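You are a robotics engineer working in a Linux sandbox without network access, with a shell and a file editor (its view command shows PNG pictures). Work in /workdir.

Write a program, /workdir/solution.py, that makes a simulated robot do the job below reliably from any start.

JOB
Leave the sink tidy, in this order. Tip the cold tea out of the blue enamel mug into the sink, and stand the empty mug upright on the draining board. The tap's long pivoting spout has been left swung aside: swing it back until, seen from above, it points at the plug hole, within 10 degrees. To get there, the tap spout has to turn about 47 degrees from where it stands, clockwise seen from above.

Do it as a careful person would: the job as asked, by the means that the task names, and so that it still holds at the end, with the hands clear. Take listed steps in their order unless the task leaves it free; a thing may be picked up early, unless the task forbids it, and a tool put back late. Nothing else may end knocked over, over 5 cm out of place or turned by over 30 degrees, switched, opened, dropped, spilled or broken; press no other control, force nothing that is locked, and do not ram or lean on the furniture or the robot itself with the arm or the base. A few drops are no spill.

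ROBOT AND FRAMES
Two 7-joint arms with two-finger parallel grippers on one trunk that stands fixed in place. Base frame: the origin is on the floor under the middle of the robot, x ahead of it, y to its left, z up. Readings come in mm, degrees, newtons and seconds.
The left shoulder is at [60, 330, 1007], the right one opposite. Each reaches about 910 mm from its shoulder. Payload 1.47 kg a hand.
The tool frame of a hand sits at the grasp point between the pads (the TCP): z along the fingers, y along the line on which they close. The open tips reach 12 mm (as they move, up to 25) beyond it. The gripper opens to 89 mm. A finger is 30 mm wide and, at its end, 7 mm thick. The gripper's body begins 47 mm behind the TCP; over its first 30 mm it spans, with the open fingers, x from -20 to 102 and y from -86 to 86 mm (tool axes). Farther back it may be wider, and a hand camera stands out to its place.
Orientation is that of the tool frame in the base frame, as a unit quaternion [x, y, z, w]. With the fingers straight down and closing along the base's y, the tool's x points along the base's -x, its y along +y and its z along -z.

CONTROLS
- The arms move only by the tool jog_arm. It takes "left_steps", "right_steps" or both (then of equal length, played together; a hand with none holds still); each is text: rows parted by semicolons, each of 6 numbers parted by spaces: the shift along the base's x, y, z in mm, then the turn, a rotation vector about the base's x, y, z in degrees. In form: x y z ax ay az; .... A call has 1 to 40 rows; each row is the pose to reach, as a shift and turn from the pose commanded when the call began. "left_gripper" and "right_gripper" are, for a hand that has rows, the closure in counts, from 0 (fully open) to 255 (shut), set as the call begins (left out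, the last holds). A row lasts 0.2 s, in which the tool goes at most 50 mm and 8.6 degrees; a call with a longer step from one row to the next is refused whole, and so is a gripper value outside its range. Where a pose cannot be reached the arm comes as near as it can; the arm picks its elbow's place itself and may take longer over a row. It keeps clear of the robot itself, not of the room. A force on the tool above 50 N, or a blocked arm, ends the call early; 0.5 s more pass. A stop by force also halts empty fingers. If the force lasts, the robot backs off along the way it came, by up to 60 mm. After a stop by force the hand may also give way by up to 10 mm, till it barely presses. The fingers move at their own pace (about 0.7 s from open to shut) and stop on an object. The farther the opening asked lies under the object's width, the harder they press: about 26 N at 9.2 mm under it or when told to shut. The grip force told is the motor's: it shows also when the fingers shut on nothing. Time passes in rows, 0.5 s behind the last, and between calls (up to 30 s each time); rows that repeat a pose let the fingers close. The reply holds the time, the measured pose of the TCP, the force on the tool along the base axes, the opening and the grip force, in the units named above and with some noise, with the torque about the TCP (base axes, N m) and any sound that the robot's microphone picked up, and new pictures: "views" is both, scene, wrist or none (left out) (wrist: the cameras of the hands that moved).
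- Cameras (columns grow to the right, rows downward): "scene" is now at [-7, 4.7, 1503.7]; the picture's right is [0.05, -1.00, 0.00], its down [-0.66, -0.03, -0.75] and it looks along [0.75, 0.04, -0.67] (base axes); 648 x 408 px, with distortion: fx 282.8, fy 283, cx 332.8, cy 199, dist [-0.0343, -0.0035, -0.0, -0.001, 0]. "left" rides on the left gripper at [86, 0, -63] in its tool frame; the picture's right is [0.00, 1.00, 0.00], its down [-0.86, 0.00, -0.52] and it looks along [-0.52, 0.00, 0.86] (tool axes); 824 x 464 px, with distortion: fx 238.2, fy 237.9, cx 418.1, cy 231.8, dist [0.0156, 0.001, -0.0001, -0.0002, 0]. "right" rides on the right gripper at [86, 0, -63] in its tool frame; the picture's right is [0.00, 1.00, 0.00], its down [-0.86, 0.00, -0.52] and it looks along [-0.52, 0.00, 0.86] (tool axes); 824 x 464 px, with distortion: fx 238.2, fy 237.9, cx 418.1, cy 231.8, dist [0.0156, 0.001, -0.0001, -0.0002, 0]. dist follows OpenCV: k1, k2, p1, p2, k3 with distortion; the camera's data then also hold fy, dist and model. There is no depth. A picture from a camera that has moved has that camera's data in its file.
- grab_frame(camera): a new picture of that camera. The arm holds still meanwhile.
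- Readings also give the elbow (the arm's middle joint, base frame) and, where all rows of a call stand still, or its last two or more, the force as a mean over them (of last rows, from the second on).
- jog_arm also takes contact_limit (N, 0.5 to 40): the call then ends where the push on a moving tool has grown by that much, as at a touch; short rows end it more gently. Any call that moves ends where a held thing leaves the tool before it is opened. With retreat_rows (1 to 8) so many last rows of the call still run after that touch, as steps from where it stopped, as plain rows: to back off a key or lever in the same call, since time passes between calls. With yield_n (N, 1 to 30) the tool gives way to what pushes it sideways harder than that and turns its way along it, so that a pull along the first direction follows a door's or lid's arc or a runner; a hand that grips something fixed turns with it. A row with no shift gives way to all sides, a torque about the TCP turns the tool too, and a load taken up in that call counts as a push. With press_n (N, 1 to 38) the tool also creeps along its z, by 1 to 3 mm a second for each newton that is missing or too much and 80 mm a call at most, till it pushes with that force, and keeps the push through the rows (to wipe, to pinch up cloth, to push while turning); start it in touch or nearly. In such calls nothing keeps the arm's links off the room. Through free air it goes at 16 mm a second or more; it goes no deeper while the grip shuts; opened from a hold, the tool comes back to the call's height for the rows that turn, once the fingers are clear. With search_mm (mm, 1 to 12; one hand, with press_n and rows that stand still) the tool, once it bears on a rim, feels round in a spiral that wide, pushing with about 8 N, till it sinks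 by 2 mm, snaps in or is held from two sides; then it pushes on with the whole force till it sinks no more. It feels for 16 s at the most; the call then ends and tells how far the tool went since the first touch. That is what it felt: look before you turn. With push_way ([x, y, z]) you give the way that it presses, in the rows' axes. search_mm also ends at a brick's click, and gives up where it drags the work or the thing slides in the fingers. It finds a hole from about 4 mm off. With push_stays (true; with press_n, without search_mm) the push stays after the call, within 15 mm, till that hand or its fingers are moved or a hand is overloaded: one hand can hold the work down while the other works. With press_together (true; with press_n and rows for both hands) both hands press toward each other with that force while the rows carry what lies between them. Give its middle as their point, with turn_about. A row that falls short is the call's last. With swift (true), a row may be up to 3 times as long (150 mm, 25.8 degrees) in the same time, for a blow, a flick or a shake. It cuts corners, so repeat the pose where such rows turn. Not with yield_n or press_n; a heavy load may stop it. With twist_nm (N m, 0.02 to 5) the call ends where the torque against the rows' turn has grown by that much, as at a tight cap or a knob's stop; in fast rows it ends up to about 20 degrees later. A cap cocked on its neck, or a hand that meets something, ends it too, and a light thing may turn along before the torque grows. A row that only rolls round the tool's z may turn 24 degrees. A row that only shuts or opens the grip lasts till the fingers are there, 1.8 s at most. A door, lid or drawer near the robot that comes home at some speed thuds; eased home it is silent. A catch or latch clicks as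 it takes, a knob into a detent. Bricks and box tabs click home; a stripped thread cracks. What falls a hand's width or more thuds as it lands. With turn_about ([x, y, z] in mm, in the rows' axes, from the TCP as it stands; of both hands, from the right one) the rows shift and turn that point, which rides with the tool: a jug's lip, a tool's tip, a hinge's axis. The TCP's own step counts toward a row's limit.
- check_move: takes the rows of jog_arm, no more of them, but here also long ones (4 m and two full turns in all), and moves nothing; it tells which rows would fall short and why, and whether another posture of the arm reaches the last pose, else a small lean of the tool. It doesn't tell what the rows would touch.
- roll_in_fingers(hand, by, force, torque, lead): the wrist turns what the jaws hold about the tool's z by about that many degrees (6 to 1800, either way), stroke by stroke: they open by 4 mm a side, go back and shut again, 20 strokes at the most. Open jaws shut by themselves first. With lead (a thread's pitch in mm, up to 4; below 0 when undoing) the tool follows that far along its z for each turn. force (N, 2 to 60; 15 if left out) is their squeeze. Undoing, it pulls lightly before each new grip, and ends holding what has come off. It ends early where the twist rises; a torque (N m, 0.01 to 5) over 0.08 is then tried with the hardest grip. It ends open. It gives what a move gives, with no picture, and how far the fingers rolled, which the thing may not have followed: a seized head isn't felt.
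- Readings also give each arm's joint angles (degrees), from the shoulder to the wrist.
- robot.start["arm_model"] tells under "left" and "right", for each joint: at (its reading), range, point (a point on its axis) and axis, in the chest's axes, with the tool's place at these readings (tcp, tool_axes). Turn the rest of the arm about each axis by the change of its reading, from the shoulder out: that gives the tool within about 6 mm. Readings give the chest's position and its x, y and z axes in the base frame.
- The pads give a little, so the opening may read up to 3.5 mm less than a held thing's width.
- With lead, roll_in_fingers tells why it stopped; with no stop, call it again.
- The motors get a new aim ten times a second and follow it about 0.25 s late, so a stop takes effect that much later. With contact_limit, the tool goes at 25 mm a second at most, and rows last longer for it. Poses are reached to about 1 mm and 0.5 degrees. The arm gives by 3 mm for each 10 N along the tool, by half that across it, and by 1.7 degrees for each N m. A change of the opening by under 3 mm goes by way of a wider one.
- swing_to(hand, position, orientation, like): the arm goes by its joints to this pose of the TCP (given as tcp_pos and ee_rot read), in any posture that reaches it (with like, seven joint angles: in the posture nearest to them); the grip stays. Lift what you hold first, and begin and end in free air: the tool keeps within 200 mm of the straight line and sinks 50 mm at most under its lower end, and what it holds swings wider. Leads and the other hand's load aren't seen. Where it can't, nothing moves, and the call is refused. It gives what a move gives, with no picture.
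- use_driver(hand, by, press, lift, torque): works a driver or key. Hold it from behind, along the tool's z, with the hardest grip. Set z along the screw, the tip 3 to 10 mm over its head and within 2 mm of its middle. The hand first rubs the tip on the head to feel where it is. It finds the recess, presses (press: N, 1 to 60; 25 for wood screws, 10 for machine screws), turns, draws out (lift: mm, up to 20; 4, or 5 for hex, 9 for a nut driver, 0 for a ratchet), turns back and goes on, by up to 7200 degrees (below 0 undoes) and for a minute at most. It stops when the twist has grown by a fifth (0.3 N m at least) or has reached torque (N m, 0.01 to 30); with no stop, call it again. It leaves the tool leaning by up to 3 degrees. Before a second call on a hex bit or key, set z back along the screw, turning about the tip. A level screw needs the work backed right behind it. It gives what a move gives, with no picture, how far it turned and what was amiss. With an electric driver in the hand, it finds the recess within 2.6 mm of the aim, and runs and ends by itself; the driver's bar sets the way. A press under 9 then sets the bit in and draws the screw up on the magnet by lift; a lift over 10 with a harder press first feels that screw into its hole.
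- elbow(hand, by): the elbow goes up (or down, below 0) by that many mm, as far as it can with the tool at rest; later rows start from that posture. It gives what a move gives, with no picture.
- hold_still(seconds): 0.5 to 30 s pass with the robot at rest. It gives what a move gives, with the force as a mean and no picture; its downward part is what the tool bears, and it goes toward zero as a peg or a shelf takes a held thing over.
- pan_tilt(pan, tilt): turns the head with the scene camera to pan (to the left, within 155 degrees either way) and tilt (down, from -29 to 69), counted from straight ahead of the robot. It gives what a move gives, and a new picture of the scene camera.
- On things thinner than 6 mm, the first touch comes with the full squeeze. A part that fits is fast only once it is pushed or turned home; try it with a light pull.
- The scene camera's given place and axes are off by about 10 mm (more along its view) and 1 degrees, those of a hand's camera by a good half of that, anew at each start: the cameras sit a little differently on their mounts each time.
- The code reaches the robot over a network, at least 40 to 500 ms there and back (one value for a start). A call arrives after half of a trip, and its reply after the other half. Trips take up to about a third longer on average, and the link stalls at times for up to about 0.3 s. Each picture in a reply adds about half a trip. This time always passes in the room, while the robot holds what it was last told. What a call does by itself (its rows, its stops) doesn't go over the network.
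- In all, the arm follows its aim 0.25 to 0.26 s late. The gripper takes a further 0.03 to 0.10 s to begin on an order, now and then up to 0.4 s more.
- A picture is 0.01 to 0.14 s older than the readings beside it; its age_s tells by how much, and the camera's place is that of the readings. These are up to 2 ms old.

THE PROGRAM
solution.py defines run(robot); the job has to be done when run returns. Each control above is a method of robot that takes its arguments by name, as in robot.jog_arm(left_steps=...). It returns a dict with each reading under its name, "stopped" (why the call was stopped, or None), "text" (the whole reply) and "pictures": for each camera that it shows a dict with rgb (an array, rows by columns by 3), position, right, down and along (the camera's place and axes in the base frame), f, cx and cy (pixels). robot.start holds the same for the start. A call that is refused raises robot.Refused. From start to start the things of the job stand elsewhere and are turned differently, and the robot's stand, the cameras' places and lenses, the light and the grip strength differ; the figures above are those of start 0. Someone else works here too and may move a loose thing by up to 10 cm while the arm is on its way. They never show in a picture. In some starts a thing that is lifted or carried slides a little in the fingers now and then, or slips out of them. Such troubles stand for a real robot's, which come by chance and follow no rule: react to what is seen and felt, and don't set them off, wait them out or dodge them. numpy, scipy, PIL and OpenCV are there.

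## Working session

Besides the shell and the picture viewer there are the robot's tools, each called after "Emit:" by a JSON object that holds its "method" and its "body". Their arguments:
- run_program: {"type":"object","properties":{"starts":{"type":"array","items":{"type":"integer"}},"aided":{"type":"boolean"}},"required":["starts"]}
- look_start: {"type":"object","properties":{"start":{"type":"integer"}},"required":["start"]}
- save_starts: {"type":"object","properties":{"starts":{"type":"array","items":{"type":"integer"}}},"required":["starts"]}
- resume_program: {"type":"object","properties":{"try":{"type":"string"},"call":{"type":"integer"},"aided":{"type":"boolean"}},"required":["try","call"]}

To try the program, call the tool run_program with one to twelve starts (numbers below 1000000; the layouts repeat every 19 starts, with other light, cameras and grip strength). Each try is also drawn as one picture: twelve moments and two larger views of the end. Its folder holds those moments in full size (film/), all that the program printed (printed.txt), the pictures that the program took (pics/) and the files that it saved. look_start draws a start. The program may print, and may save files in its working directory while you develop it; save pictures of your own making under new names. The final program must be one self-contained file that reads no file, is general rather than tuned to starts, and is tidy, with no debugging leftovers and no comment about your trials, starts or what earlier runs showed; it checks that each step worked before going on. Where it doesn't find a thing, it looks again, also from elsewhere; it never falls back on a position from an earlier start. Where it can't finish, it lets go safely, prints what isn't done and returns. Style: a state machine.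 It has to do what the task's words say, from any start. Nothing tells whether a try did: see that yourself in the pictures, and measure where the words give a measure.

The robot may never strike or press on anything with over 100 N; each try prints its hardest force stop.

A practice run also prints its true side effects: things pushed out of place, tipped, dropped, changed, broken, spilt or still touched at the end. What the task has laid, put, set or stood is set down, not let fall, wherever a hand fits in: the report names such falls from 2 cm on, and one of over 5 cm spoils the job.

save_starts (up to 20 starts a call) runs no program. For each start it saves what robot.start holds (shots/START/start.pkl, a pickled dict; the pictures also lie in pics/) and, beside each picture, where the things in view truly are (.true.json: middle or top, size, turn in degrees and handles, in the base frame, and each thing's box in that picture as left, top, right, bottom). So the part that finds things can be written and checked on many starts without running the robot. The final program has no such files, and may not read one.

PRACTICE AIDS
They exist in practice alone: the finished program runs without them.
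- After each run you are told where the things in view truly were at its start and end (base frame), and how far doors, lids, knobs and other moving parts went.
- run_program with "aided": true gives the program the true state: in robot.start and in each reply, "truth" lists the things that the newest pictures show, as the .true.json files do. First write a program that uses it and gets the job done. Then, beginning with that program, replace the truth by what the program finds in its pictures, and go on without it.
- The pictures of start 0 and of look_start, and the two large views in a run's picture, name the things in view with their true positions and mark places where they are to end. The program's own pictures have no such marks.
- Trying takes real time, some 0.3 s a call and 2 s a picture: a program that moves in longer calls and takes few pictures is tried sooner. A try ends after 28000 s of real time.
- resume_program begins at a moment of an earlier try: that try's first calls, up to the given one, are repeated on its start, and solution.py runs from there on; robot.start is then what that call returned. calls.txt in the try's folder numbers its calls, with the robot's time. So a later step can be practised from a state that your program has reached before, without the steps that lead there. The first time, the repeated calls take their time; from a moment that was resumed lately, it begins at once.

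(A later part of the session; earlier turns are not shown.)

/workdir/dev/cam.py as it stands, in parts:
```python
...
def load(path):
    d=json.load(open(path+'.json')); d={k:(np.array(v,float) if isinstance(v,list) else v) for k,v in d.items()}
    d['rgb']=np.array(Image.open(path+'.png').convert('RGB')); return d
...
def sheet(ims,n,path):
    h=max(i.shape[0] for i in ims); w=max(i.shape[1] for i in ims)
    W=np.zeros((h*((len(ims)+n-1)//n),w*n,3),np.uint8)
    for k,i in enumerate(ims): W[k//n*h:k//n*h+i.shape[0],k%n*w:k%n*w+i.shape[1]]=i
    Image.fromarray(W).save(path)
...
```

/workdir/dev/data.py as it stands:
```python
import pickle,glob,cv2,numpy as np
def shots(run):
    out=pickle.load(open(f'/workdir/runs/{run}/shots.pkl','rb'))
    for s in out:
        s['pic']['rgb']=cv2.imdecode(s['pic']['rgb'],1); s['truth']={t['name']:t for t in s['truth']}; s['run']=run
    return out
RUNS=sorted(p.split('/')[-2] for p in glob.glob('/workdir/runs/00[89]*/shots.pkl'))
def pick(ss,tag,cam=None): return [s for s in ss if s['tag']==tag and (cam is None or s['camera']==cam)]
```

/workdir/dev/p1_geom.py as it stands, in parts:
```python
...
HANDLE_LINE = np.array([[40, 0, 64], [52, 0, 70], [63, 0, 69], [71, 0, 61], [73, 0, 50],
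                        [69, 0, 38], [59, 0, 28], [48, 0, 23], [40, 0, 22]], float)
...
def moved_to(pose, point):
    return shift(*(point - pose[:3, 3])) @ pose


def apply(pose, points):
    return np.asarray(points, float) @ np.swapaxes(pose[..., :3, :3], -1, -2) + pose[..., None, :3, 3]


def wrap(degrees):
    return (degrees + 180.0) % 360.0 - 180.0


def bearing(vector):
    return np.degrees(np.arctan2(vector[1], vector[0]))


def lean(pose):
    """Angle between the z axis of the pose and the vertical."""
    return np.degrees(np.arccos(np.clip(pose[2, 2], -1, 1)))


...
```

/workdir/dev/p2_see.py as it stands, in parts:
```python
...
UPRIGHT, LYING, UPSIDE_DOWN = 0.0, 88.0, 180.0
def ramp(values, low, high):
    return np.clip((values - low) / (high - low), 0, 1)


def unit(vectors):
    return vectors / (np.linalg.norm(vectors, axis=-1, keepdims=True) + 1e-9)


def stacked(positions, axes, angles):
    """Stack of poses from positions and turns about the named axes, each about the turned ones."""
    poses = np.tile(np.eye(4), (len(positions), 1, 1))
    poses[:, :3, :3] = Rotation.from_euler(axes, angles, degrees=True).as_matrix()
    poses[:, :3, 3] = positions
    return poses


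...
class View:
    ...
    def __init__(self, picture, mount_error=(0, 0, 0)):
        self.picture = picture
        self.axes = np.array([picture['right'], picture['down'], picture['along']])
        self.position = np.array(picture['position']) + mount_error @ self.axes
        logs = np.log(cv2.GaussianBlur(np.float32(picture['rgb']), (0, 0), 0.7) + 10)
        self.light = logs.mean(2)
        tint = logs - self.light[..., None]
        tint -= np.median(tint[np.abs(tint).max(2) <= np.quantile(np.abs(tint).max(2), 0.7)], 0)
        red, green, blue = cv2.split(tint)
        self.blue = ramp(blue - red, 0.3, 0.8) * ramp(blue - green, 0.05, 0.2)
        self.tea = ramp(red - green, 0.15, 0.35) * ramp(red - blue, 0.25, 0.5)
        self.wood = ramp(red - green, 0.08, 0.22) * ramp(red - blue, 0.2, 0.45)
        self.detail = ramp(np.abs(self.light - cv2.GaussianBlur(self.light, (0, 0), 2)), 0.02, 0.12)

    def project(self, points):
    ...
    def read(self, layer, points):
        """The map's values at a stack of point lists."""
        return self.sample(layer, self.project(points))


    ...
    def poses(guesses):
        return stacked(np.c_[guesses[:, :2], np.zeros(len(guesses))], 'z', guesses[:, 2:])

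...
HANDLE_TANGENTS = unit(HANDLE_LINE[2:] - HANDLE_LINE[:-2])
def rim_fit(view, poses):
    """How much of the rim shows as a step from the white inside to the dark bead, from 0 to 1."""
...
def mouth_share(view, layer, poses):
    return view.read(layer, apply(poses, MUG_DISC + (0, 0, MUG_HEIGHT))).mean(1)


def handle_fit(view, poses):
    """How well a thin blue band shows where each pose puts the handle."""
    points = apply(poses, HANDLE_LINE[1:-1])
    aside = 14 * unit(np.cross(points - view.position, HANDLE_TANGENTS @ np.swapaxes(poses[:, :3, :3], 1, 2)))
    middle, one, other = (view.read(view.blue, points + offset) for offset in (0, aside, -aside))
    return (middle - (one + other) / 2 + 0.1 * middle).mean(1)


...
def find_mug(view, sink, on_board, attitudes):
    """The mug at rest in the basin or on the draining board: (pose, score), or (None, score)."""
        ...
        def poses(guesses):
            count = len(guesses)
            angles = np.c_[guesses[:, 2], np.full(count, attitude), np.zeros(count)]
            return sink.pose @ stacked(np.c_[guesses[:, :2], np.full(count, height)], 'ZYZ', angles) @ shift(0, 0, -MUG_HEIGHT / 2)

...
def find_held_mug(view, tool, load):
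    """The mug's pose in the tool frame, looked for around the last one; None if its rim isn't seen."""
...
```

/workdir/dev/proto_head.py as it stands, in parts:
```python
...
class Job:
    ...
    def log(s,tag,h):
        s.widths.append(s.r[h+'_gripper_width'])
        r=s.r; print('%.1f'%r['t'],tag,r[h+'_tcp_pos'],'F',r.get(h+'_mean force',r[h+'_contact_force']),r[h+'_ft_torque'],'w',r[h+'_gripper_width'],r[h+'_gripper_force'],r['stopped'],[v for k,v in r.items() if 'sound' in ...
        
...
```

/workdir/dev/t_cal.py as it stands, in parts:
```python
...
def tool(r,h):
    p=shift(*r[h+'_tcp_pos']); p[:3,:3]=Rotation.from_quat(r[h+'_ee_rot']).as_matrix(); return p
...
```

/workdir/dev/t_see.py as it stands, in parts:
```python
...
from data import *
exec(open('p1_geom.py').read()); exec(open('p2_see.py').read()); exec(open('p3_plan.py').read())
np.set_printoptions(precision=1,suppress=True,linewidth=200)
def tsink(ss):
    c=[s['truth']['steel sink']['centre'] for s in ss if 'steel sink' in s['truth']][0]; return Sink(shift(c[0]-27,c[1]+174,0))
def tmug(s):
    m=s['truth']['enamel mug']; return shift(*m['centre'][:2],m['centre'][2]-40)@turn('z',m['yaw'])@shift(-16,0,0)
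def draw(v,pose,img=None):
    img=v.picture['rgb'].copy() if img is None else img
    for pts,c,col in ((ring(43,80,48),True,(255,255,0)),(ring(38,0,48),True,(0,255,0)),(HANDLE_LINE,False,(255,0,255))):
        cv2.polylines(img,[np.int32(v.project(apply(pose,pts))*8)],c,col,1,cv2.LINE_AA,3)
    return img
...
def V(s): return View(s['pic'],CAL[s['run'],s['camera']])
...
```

View /tmp/s.png

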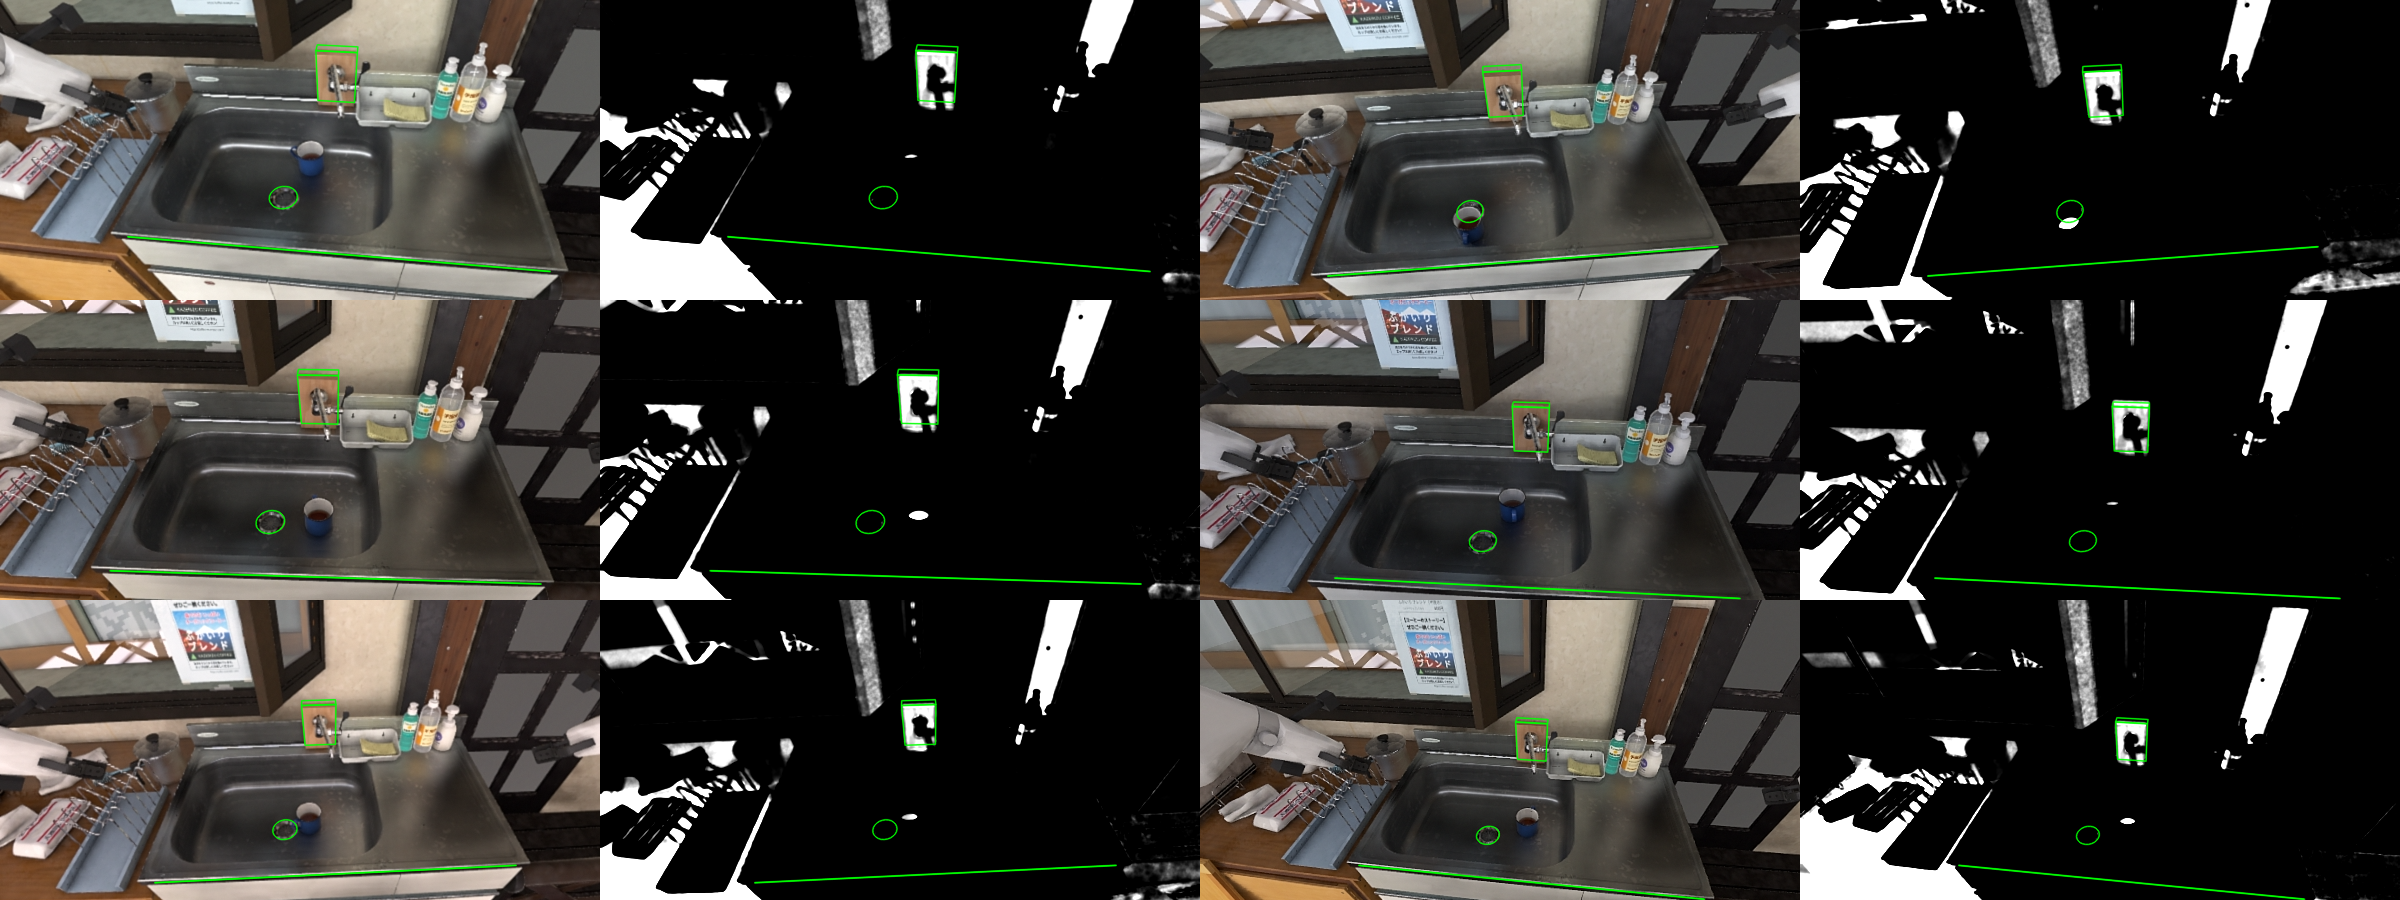

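```bash
cd /workdir/dev; export OMP_NUM_THREADS=1; cat > t_mug.py <<'E'
import t_see
from t_see import *
t_see.MUG_SEEN=-9
for r in RUNS:
    ss=shots(r); S=tsink(ss); o=r[4:]; t=time.time()
    for tag,c,b in (('survey','left',0),('entry',None,0),('hover',None,0),('near',None,0),('placed',None,1),('end','right',1),('spoutview',None,1)):
        sh=pick(ss,tag,c)[0]; v=V(sh)
        if 'enamel mug' not in sh['truth']: o+=' | --'; continue
        T=tmug(sh); m,val=find_mug(v,S,b,(UPRIGHT,LYING))
        o+=' | %3.0f %3.0f y%4.0f l%2.0f s%.2f'%(*(m[:2,3]-T[:2,3]),wrap(bearing(m[:3,0])-bearing(T[:3,0])),lean(m),val)
    sh=pick(ss,'spoutview')[0]; o+=' || none %.2f'%find_mug(V(sh),S,0,(UPRIGHT,LYING))[1]
    sh=pick(ss,'end','left')[0]; o+=' %.2f'%find_mug(V(sh),S,0,(UPRIGHT,LYING))[1]
    sh=pick(ss,'survey','right')[0]; o+=' %.2f'%find_mug(V(sh),S,1,(UPRIGHT,LYING))[1]
    print(o,'t%.0f'%(time.time()-t),flush=True)
E
python t_mug.py
```

```text
start10 |  -5  12 y -72 l 0 s1.05 |   1   2 y   1 l 0 s1.28 |  -1   1 y   2 l 0 s1.32 |   0  -0 y  -2 l 0 s1.10 |  -0   0 y   3 l 0 s1.08 |  -2  -1 y  -4 l 0 s1.01 |  -1  13 y-149 l 0 s1.13 || none 0.46 0.44 0.32 t17
start11 |  -1   2 y  -2 l 0 s1.17 |  -2   0 y   1 l 0 s1.19 |   0   0 y  -1 l 0 s1.41 |   0   0 y   2 l 0 s1.20 |   0  -0 y   0 l 0 s1.06 |   2   3 y   1 l 0 s0.94 |  -1   4 y  -1 l 0 s1.25 || none 0.48 0.54 0.34 t14
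start12 |  -5   3 y  -2 l 0 s0.97 |  -2   1 y   2 l 0 s1.44 |  -2   0 y   6 l 0 s1.14 |  -1   0 y 173 l 0 s1.04 |  -1   1 y   4 l 0 s1.12 |   3   3 y   1 l 0 s1.06 |  -5   3 y   1 l 0 s1.49 || none 0.59 0.61 0.29 t21
start2 |  -0   1 y  -1 l 0 s1.02 |   1   1 y   0 l 0 s1.28 |   2   1 y  -2 l 0 s1.29 |   2   1 y  -1 l 0 s1.10 |   2  -1 y  -4 l 0 s1.22 |  -1   2 y  -3 l 0 s0.92 |   2  -2 y 174 l 0 s1.21 || none 0.43 0.54 0.31 t18
start4 |   1  -0 y   1 l 0 s0.96 |   2   0 y  -0 l 0 s1.38 |   1   0 y-168 l 0 s1.20 |   1  -0 y 151 l 0 s1.06 |  -0   0 y   4 l 0 s1.12 |   0   2 y   1 l 0 s0.90 |   0   2 y   2 l 0 s1.34 || none 0.49 0.60 0.29 t20
start9 |   4   8 y 103 l 0 s1.11 |   2   4 y   0 l 0 s1.33 |   1   1 y   4 l 0 s1.32 |   2  -1 y   7 l 0 s1.08 |   1  -0 y   3 l 0 s1.07 |  -1  -1 y-107 l 0 s1.02 |   5   3 y  -2 l 0 s1.41 || none 0.64 0.58 0.31 t19
start13 |   6   7 y 141 l 0 s1.16 |   3   4 y  -5 l 0 s1.16 |   3   1 y  -4 l 0 s1.41 |   2   0 y  -1 l 0 s1.31 |   2   1 y  -2 l 0 s1.19 |  -1  -1 y-106 l 0 s1.05 |   6   3 y  -1 l 0 s1.47 || none 0.47 0.45 0.32 t14
start14 |   0   8 y  -1 l 0 s1.20 |  -3   3 y  -1 l 0 s1.22 |  -1   1 y  -4 l 0 s1.33 |  -0   1 y  -0 l 0 s1.17 |  -0   1 y   4 l 0 s1.10 |   1   1 y  -1 l 0 s0.97 |   3   6 y   6 l 0 s1.38 || none 0.50 0.45 0.42 t8
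start15 |   1   4 y-156 l 0 s1.04 |   1   0 y   1 l 0 s1.19 |   0  -2 y  -0 l 0 s1.33 |  -0  -2 y  -1 l 0 s1.25 |   0  -1 y  -3 l 0 s1.15 |   2  -1 y  -4 l 0 s0.99 |   2   5 y-170 l 0 s1.36 || none 0.45 0.56 0.29 t8
start16 |   8  -4 y  -3 l 0 s0.91 |   3  -1 y  -1 l 0 s1.20 |   0  -0 y  -3 l 0 s1.28 |   0  -1 y  -2 l 0 s1.13 |   1  -2 y   0 l 0 s1.09 |  -3  -4 y   2 l 0 s0.84 |   3   4 y  18 l 0 s1.11 || none 0.45 0.50 0.27 t10
start17 |   6   2 y   3 l 0 s0.89 |   2   1 y  -0 l 0 s1.30 |   1   0 y  -1 l 0 s1.36 |   1  -1 y   2 l 0 s1.19 |   0  -0 y   4 l 0 s1.18 |  -1   7 y   2 l 0 s0.92 |   2   4 y  -1 l 0 s1.33 || none 0.49 0.53 0.32 t12
start18 |   3  -4 y 136 l 0 s0.99 |   1  -2 y   3 l 0 s1.37 |   2  -2 y   1 l 0 s1.32 |   2  -2 y  -4 l 0 s1.13 |  -0  -1 y   1 l 0 s1.17 |   3   1 y   0 l 0 s0.82 |   2  -3 y  -4 l 0 s1.12 || none 0.58 0.67 0.30 t9
start19 |   9  -8 y   2 l 0 s1.35 |   4  -2 y  -0 l 0 s1.13 |   2  -1 y   0 l 0 s1.38 |   1  -1 y   1 l 0 s1.25 |   1  -2 y  -2 l 0 s1.14 |   0   5 y  -0 l 0 s1.10 |   4  -2 y  -1 l 0 s1.44 || none 0.52 0.56 0.41 t10
start20 |  13   0 y  -2 l 0 s1.11 |   5   2 y  -2 l 0 s1.21 |   3   1 y  -5 l 0 s1.37 |   4   1 y  -4 l 0 s1.20 |   4  -1 y  -2 l 0 s1.20 |   3  -2 y   3 l 0 s1.07 |   9   5 y   1 l 0 s1.41 || none 0.44 0.54 0.34 t10
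start22 |   0   0 y  37 l 0 s1.14 |   1   3 y  -2 l 0 s1.44 |   1   3 y  -1 l 0 s1.51 |   1   2 y   0 l 0 s1.38 |   1   1 y   0 l 0 s1.26 |   1   3 y   1 l 0 s0.89 |   2  -2 y   1 l 0 s1.38 || none 0.49 0.65 0.31 t11
start24 |   1   4 y 163 l 0 s1.18 |   1   2 y  -1 l 0 s1.34 |   1   1 y  -3 l 0 s1.39 |   1   0 y  -3 l 0 s1.16 |   2   1 y   1 l 0 s1.12 |   1   2 y  -3 l 0 s0.83 |   2   6 y-178 l 0 s1.14 || none 0.53 0.56 0.31 t11
```

```bash
cd /workdir/dev; export OMP_NUM_THREADS=1; cat > t_mug2.py <<'E'
import t_see
from t_see import *; from cam import sheet
t_see.MUG_SEEN=-9
ims=[]
for r,tag,c,b in (('008_start10','survey','left',0),('008_start10','spoutview',None,1),('008_start12','near',None,0),('008_start4','hover',None,0),('008_start9','survey','left',0),('008_start9','end','right',1),('009_start15','spoutview',None,1),('009_start18','survey','left',0),('009_start22','survey','left',0),('009_start24','survey','left',0)):
    ss=shots(r); S=tsink(ss); sh=pick(ss,tag,c)[0]; v=V(sh); T=tmug(sh); m,val=find_mug(v,S,b,(UPRIGHT,))
    u=v.project(apply(m,[[0,0,50]]))[0].astype(int); R=int(110*238/np.linalg.norm(m[:3,3]+[0,0,60]-v.position))
    for im in (v.picture['rgb'],np.uint8(np.dstack([v.blue]*3)*255)):
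        im=cv2.copyMakeBorder(im,200,200,200,200,0)[u[1]+200-R:u[1]+200+R,u[0]+200-R:u[0]+200+R]; z=300/(2*R)
        im=cv2.resize(np.uint8(255*(im/255.)**.7),(300,300),interpolation=cv2.INTER_CUBIC)
        for P,col in ((T,(0,255,0)),(m,(255,0,0))):
            for p in (v.project(apply(P,HANDLE_LINE[[2,4,6]]))-u+R+.5)*z: cv2.circle(im,tuple(int(x) for x in p),2,col,-1)
        ims.append(im)
sheet(ims,6,'/tmp/s.png')
E
python t_mug2.py; ls ../runs/006_start3 ../runs/006_start3/pics; cat ../runs/006_start3/printed.txt | tail -20
```

```text
../runs/006_start3:
calls.txt
film
film.png
pics
printed.txt
solution.py

../runs/006_start3/pics:
000_left.json
000_left.png
000_right.json
000_right.png
000_scene.json
000_scene.png
006_right.json
006_right.png
008_right.json
008_right.png
011_right.json
011_right.png
015_right.json
015_right.png
017_right.json
017_right.png
021_right.json
021_right.png
025_right.json
025_right.png
029_right.json
029_right.png
030_scene.json
030_scene.png
034_right.json
034_right.png
035_scene.json
035_scene.png
038_right.json
038_right.png
039_scene.json
039_scene.png
042_right.json
042_right.png
043_scene.json
043_scene.png
046_right.json
046_right.png
047_scene.json
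047_scene.png
051_right.json
051_right.png
054_right.json
054_right.png
056_right.json
056_right.png
059_right.json
059_right.png
062_right.json
062_right.png
067_left.json
067_left.png
071_left.json
071_left.png
073_left.json
073_left.png
076_left.json
076_left.png
078_left.json
078_left.png
080_left.json
080_left.png
084_left.json
084_left.png
99.3 move [419.9, -271.0, 1120.5] [31.1, -39.1, -13.7, 130.9, -15.0, 68.3, 19.1] F [0.3, 0.0, -0.3] [0.0, 0.0, -0.01] w 46.7 0.1 None []
101.5 park [369.9, -459.4, 1160.4] [9.5, -45.4, -20.3, 125.9, -15.6, 77.6, 3.1] F [0.4, -0.3, -0.2] [0.05, -0.02, -0.03] w 46.7 0.1 None []
106.4 move [655.4, 33.8, 1048.1] [20.5, 19.6, 15.2, 89.3, -38.6, 52.5, 65.4] F [-0.6, -0.4, 0.3] [-0.03, -0.04, 0.01] w 54.0 0.0 None []
   look spout {'name': 'enamel mug', 'centre': [414.0, 113.0, 688.0], 'size': [118.0, 86.0, 80.0], 'yaw': -155.0, 'tilt': 88, 'foot_top_z': [623.0, 754.0], 'handles': [[372.0, 82.0, 713.0]]} 40.0
111.4 move [656.9, 32.4, 966.0] [21.6, 23.5, 12.5, 96.2, -44.7, 43.2, 73.4] F [-0.6, -0.2, -0.2] [0.01, -0.01, -0.01] w 54.0 0.1 None []
112.9 grip [657.0, 32.4, 966.1] [21.6, 23.5, 12.5, 96.2, -44.6, 43.3, 73.4] F [0.06, -0.12, 0.08] [0.0, 0.03, 0.0] w 17.0 0.0 None []
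   look  {'name': 'enamel mug', 'centre': [414.0, 113.0, 688.0], 'size': [118.0, 86.0, 80.0], 'yaw': -155.0, 'tilt': 88, 'foot_top_z': [623.0, 754.0], 'handles': [[372.0, 82.0, 713.0]]} 40.0
115.4 move [652.6, 57.7, 966.1] [14.3, 18.2, 14.5, 105.8, -41.7, 31.1, 59.6] F [0.6, -0.6, -0.6] [-0.02, 0.01, -0.01] w 17.0 0.1 None []
   look  {'name': 'enamel mug', 'centre': [414.0, 113.0, 688.0], 'size': [118.0, 86.0, 80.0], 'yaw': -155.0, 'tilt': 88, 'foot_top_z': [623.0, 754.0], 'handles': [[372.0, 82.0, 713.0]]} 29.2
118.0 move [654.7, 84.6, 966.3] [4.9, 15.8, 18.9, 111.5, -32.6, 22.1, 38.3] F [0.6, -0.6, 0.2] [-0.02, -0.01, -0.02] w 17.0 0.2 None []
   look  {'name': 'enamel mug', 'centre': [414.0, 113.0, 688.0], 'size': [118.0, 86.0, 80.0], 'yaw': -155.0, 'tilt': 88, 'foot_top_z': [623.0, 754.0], 'handles': [[372.0, 82.0, 713.0]]} 16.7
120.4 move [662.8, 107.1, 967.4] [-8.2, 16.3, 29.0, 113.8, -18.0, 17.6, 11.0] F [-0.1, -0.2, -0.3] [0.04, -0.01, -0.01] w 17.0 0.0 None []
   look  {'name': 'enamel mug', 'centre': [414.0, 113.0, 688.0], 'size': [118.0, 86.0, 80.0], 'yaw': -155.0, 'tilt': 88, 'foot_top_z': [623.0, 754.0], 'handles': [[372.0, 82.0, 713.0]]} 5.8
122.9 move [673.7, 130.1, 966.5] [-23.7, 20.2, 42.8, 112.4, -5.5, 19.0, -16.0] F [-0.3, -0.9, 0.0] [0.04, -0.02, 0.02] w 17.0 0.0 None []
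   look  {'name': 'enamel mug', 'centre': [414.0, 113.0, 688.0], 'size': [118.0, 86.0, 80.0], 'yaw': -155.0, 'tilt': 88, 'foot_top_z': [623.0, 754.0], 'handles': [[372.0, 82.0, 713.0]]} -5.8
124.8 grip [673.7, 129.8, 966.5] [-23.7, 20.2, 42.8, 112.4, -5.5, 19.0, -15.9] F [-0.05, 0.04, -0.09] [0.03, -0.03, 0.0] w 54.1 0.0 None []
127.2 move [673.2, 130.9, 1038.2] [-27.0, 14.8, 46.5, 106.1, 0.1, 30.2, -18.4] F [1.0, 0.4, 0.6] [0.01, 0.02, -0.01] w 54.1 0.0 None []
   look  {'name': 'enamel mug', 'centre': [414.0, 113.0, 688.0], 'size': [118.0, 86.0, 80.0], 'yaw': -155.0, 'tilt': 88, 'foot_top_z': [623.0, 754.0], 'handles': [[372.0, 82.0, 713.0]]} -5.8
130.9 move [450.2, 300.4, 1138.2] [-32.8, -40.3, 17.0, 132.3, 41.2, 67.7, -60.9] F [0.5, 1.0, -0.3] [-0.02, -0.02, -0.02] w 54.1 0.1 None []
133.2 park [370.3, 459.7, 1159.6] [9.5, -45.6, -20.4, 126.2, -15.6, 77.2, 3.0] F [-0.2, -0.3, 0.3] [0.03, -0.02, 0.02] w 54.1 0.0 None []
```

View /tmp/s.png

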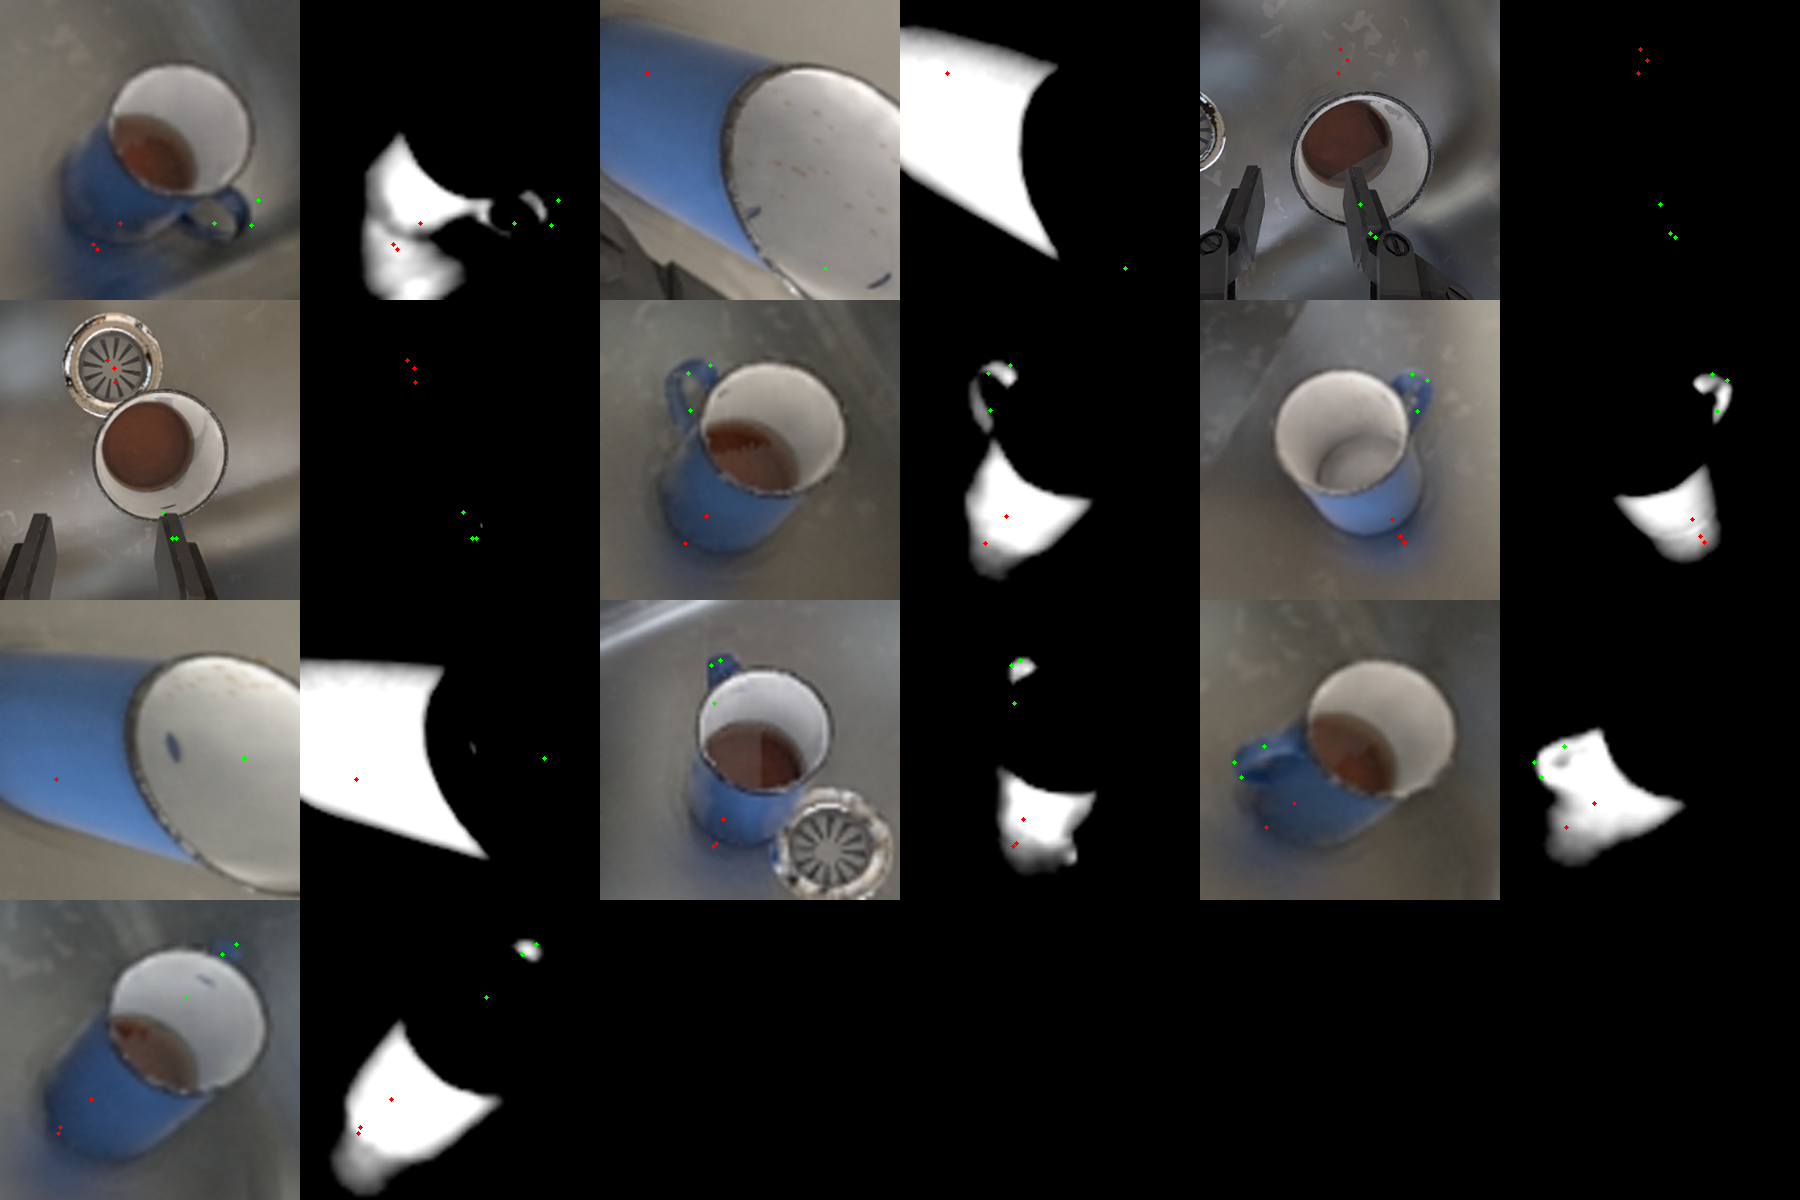

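```bash
cd /workdir/dev; export OMP_NUM_THREADS=1; cat > t_h.py <<'E'
import t_see
from t_see import *
t_see.MUG_SEEN=-9
import os
if os.path.exists('/tmp/h.pkl'): items=pickle.load(open('/tmp/h.pkl','rb'))
else:
    items=[]
    for r in RUNS:
        ss=shots(r); S=tsink(ss)
        for tag,c,b in (('survey','left',0),('entry',None,0),('hover',None,0),('near',None,0),('placed',None,1),('end','right',1)):
            sh=pick(ss,tag,c)[0]; v=V(sh); T=tmug(sh); m,val=find_mug(v,S,b,(UPRIGHT,)); items.append((r,tag,sh,moved_to(T,m[:3,3])))
    pickle.dump(items,open('/tmp/h.pkl','wb'))
def hf(view,poses,mode):
    points=apply(poses,HANDLE_LINE[1:-1])
    aside=14*unit(np.cross(points-view.position,HANDLE_TANGENTS@np.swapaxes(poses[:,:3,:3],1,2)))
    middle,one,other=(view.read(view.bl,points+o) for o in (0,aside,-aside))
    if mode==0: return np.sort(np.clip(middle-np.maximum(one,other),0,1),1)[:,-4:].mean(1)
    if mode==1: return np.sort(np.clip(middle-0.75*np.maximum(one,other)-.25*np.minimum(one,other),0,1),1)[:,-4:].mean(1)
    if mode==2: return (np.clip(middle-np.maximum(one,other),0,1)*[1,2,2,2,1,.5,.5]).sum(1)/9
vs=[]
for r,tag,sh,T in items:
    v=V(sh); logs=np.log(cv2.GaussianBlur(np.float32(v.picture['rgb']),(0,0),.7)+10); tint=logs-v.light[...,None]
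    tint-=np.median(tint[np.abs(tint).max(2)<=np.quantile(np.abs(tint).max(2),.7)],0)
    v.bl=ramp(tint[...,2]-tint[...,0],0.1,1.1); vs.append(v)
A=np.arange(-180,180,5.)
for mode in (0,1,2):
    print(mode); bad=[];good=[]
    for (r,tag,sh,T),v in zip(items,vs):
        s=hf(v,T@stacked(np.zeros((72,3)),'z',A[:,None]),mode); e=A[s.argmax()]
        (bad if abs(e)>15 else good).append((round(s.max(),2),r[4:],tag,e,round(s[np.abs(A)>30].max(),2)))
    print('bad',bad); print('good lowest',[float(g[0]) for g in sorted(good)[:14]],'runner-up highest',sorted([float(g[4]) for g in good])[-8:])
E
python t_h.py | sed 's/np.float[0-9]*//g'
```

```text
0
bad [((0.02), 'start12', 'near', (-60.0), (0.02)), ((0.0), 'start4', 'near', (-180.0), (0.0))]
good lowest [0.03999999910593033, 0.09000000357627869, 0.11999999731779099, 0.17000000178813934, 0.1899999976158142, 0.20000000298023224, 0.20000000298023224, 0.20000000298023224, 0.20999999344348907, 0.20999999344348907, 0.20999999344348907, 0.2199999988079071, 0.2199999988079071, 0.23000000417232513] runner-up highest [0.12999999523162842, 0.12999999523162842, 0.15000000596046448, 0.15000000596046448, 0.1599999964237213, 0.17000000178813934, 0.1899999976158142, 0.20999999344348907]
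1
bad [((0.02), 'start12', 'near', (-60.0), (0.02)), ((0.0), 'start4', 'near', (-180.0), (0.0))]
good lowest [0.03999999910593033, 0.09000000357627869, 0.17000000178813934, 0.17000000178813934, 0.20000000298023224, 0.20999999344348907, 0.2199999988079071, 0.2199999988079071, 0.23999999463558197, 0.25999999046325684, 0.25999999046325684, 0.25999999046325684, 0.25999999046325684, 0.25999999046325684] runner-up highest [0.1599999964237213, 0.1599999964237213, 0.17000000178813934, 0.17000000178813934, 0.18000000715255737, 0.18000000715255737, 0.23000000417232513, 0.23000000417232513]
2
bad [((0.01), 'start12', 'near', (-60.0), (0.01)), ((0.0), 'start4', 'near', (-180.0), (0.0))]
good lowest [0.02, 0.04, 0.08, 0.08, 0.09, 0.11, 0.11, 0.12, 0.12, 0.12, 0.13, 0.14, 0.14, 0.15] runner-up highest [0.09, 0.09, 0.1, 0.11, 0.11, 0.11, 0.13, 0.15]
```

```bash
cd /workdir/dev; export OMP_NUM_THREADS=1; python - <<'E'
s=open('p2_see.py').read()
s=s.replace("""        self.tea = ramp(""","""        self.bluish = ramp(blue - red, 0.1, 1.1)
        self.tea = ramp(""")
s=s.replace("""    middle, one, other = (view.read(view.blue, points + offset) for offset in (0, aside, -aside))
    return (middle - (one + other) / 2 + 0.1 * middle).mean(1)""","""    middle, one, other = (view.read(view.bluish, points + offset) for offset in (0, aside, -aside))
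    return np.sort(np.maximum(middle - np.maximum(one, other), 0), 1)[:, -4:].mean(1)""")
open('p2_see.py','w').write(s)
E
cat > t_held.py <<'E'
import t_see
from t_see import *; from cam import sheet
t_see.RIM_SEEN=-9
ims=[]
for r in RUNS:
    ss=shots(r); S=tsink(ss); o=r[4:]; t=time.time()
    at=pick(ss,'at')[0]; load=np.linalg.inv(at['tool'])@tmug(at); load0=load
    for tag in ('at','lifted','upright','tipped','back','over'):
        sh=pick(ss,tag)[0]; v=V(sh); tool=sh['tool']; m=sh['truth']['enamel mug']
        L=find_held_mug(v,tool,load); P=tool@L; load=L
        c=apply(P,[[16,0,40]])[0]
        o+=' | %3.0f %3.0f %3.0f t%3.0f/%3.0f r%.2f T%.2f'%(*(c-m['centre']),lean(P),m['tilt'],rim_fit(v,P[None])[0],mouth_share(v,v.tea,P[None])[0])
        if r in ('008_start11','009_start14','009_start16','008_start12') and tag in ('lifted','upright','back','over'):
            ims.append(draw(v,P,np.uint8(255*(v.picture['rgb']/255.)**.7))[100:,170:660])
    print(o,'t%.0f'%(time.time()-t),flush=True)
sheet(ims,4,'/tmp/s.png')
E
python t_held.py
```

```text
start10 |   0  -0  -1 t  0/  0 r0.81 T0.09 |   0  -1  -1 t  1/  1 r0.89 T0.11 |   1  -1  -1 t  1/  0 r0.89 T0.07 |  -2   2  -2 t115/114 r0.85 T0.00 |   1   0  -1 t  3/  2 r0.91 T0.00 |   1  -2  -1 t 12/ 12 r0.82 T0.00 t3
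start11 |   1   1  -0 t  2/  0 r0.81 T0.28 |  -1   1  -1 t  2/  1 r0.79 T0.27 |  -5   4  -3 t  5/  9 r0.84 T0.21 |  -4  -2  -2 t112/115 r0.85 T0.00 |  -5   5  -4 t  9/ 13 r0.84 T0.00 |   3   5  -5 t 13/ 15 r0.83 T0.00 t3
start12 |  -1  -1   1 t  2/  0 r0.74 T0.11 |   1   1   0 t  1/  2 r0.80 T0.03 |   1  -0   1 t  1/  1 r0.80 T0.21 |   2  -1  -3 t112/116 r0.89 T0.00 |   1  -0   1 t  1/  1 r0.80 T0.00 |   1  -0   0 t  1/  1 r0.80 T0.00 t3
start2 |   3   1  -0 t  1/  0 r0.73 T0.00 |   4   1   0 t  1/  1 r0.77 T0.08 |   4   0   0 t  1/  1 r0.78 T0.08 |  -1   2   1 t116/116 r0.73 T0.00 |   5   1   1 t  2/  2 r0.77 T0.00 |   2  -2   0 t  2/  2 r0.69 T0.00 t3
start4 |   3  -1  -1 t  1/  0 r0.84 T0.07 |   2   1  -1 t  1/  1 r0.89 T0.01 |   3  -1  -0 t  2/  1 r0.89 T0.14 |   2  -2  -3 t113/112 r0.79 T0.00 |   4  -2   0 t  9/  8 r0.84 T0.00 |   3  -1  -0 t  9/  7 r0.81 T0.00 t3
start9 |   0  -0  -1 t  3/  0 r0.72 T0.06 |   1  -0  -1 t  1/  1 r0.74 T0.14 |  -0   1  -1 t  2/  1 r0.75 T0.06 |  -3  -3  -4 t114/116 r0.74 T0.00 |  -0   3   2 t  2/  1 r0.75 T0.00 |   4   4  -2 t  3/  1 r0.74 T0.00 t3
start13 |   0  -1  -3 t  4/  0 r0.84 T0.19 |   1  -2  -2 t  2/  1 r0.85 T0.21 |   3  -1  -2 t  1/  0 r0.87 T0.25 |   1   5  -4 t114/115 r0.87 T0.00 |   3  -1  -1 t  1/  0 r0.86 T0.00 |   2  -3   1 t  1/  0 r0.85 T0.00 t3
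start14 |   0   0   0 t  2/  0 r0.80 T0.29 |  -0   1   1 t  4/  2 r0.82 T0.23 |   2   1  -1 t  7/  7 r0.89 T0.21 |   0   2  -1 t113/112 r0.86 T0.00 |   3   0   0 t 12/ 11 r0.92 T0.00 |   1   1  -0 t 15/ 16 r0.88 T0.00 t3
start15 |   0  -3  -1 t  1/  0 r0.78 T0.21 |   2   0  -4 t  3/  2 r0.79 T0.14 |   1  -2  -2 t  3/  1 r0.86 T0.07 |   2  -2  -0 t110/114 r0.85 T0.00 |   2  -0  -3 t  6/  5 r0.81 T0.00 |  -1  -1  -2 t  7/  7 r0.80 T0.00 t3
start16 |  -0  -4   2 t  2/  0 r0.72 T0.00 |  -0  -1  -1 t  4/  5 r0.85 T0.18 |  -2   2  -4 t  3/  7 r0.91 T0.08 |  -2  -0  -1 t117/120 r0.91 T0.00 |  -2   1  -3 t  5/  8 r0.93 T0.00 |  -3   2  -2 t 10/ 11 r0.89 T0.00 t3
start17 |   4  -0  -1 t  3/  0 r0.83 T0.14 |   2  -0  -1 t  2/  1 r0.88 T0.14 |   0   0  -1 t  2/  1 r0.88 T0.26 |  -1  -3  -2 t113/116 r0.85 T0.00 |  -0  -0  -0 t  1/  1 r0.87 T0.00 |   1   3  -2 t  3/  1 r0.88 T0.00 t2
start18 |   1  -2  -2 t  1/  0 r0.90 T0.15 |   1  -3  -2 t  3/  1 r0.88 T0.21 |   1  -2  -2 t  1/  1 r0.87 T0.08 |  -0  -4  -1 t115/116 r0.82 T0.00 |   2  -3  -2 t  2/  2 r0.87 T0.00 |  -2  -3  -1 t  2/  1 r0.83 T0.00 t2
start19 |   1  -1  -1 t  2/  0 r0.83 T0.14 |   0   2  -0 t  2/  1 r0.81 T0.21 |   3   0   0 t  1/  1 r0.82 T0.21 |   3   2  -2 t112/115 r0.82 T0.00 |   1   1  -0 t  2/  1 r0.81 T0.00 |   2  -0  -1 t  9/  8 r0.82 T0.00 t2
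start20 |   2   0  -2 t  1/  0 r0.89 T0.07 |   3  -1  -1 t  2/  1 r0.87 T0.07 |   3   0  -2 t  2/  1 r0.86 T0.14 |   3   3  -3 t114/116 r0.82 T0.00 |   4  -1   0 t  3/  1 r0.80 T0.00 |   4   0  -1 t  5/  4 r0.84 T0.00 t2
start22 |   3   4   1 t  2/  0 r0.78 T0.07 |   5   5   1 t  6/  1 r0.83 T0.21 |   5   8   1 t  7/  0 r0.82 T0.22 |   2   4  -1 t113/115 r0.85 T0.00 |   3   2  -2 t  2/  0 r0.82 T0.00 |   5   1   1 t  7/  4 r0.86 T0.00 t2
start24 |   2   1  -1 t  1/  0 r0.87 T0.15 |  -1  -1  -1 t  3/  1 r0.81 T0.14 |   0  -0  -2 t  3/  1 r0.82 T0.14 |  -3   2  -2 t115/116 r0.82 T0.00 |   3  -2  -3 t  3/  3 r0.79 T0.00 |   3  -0  -1 t  9/  8 r0.82 T0.00 t2
```

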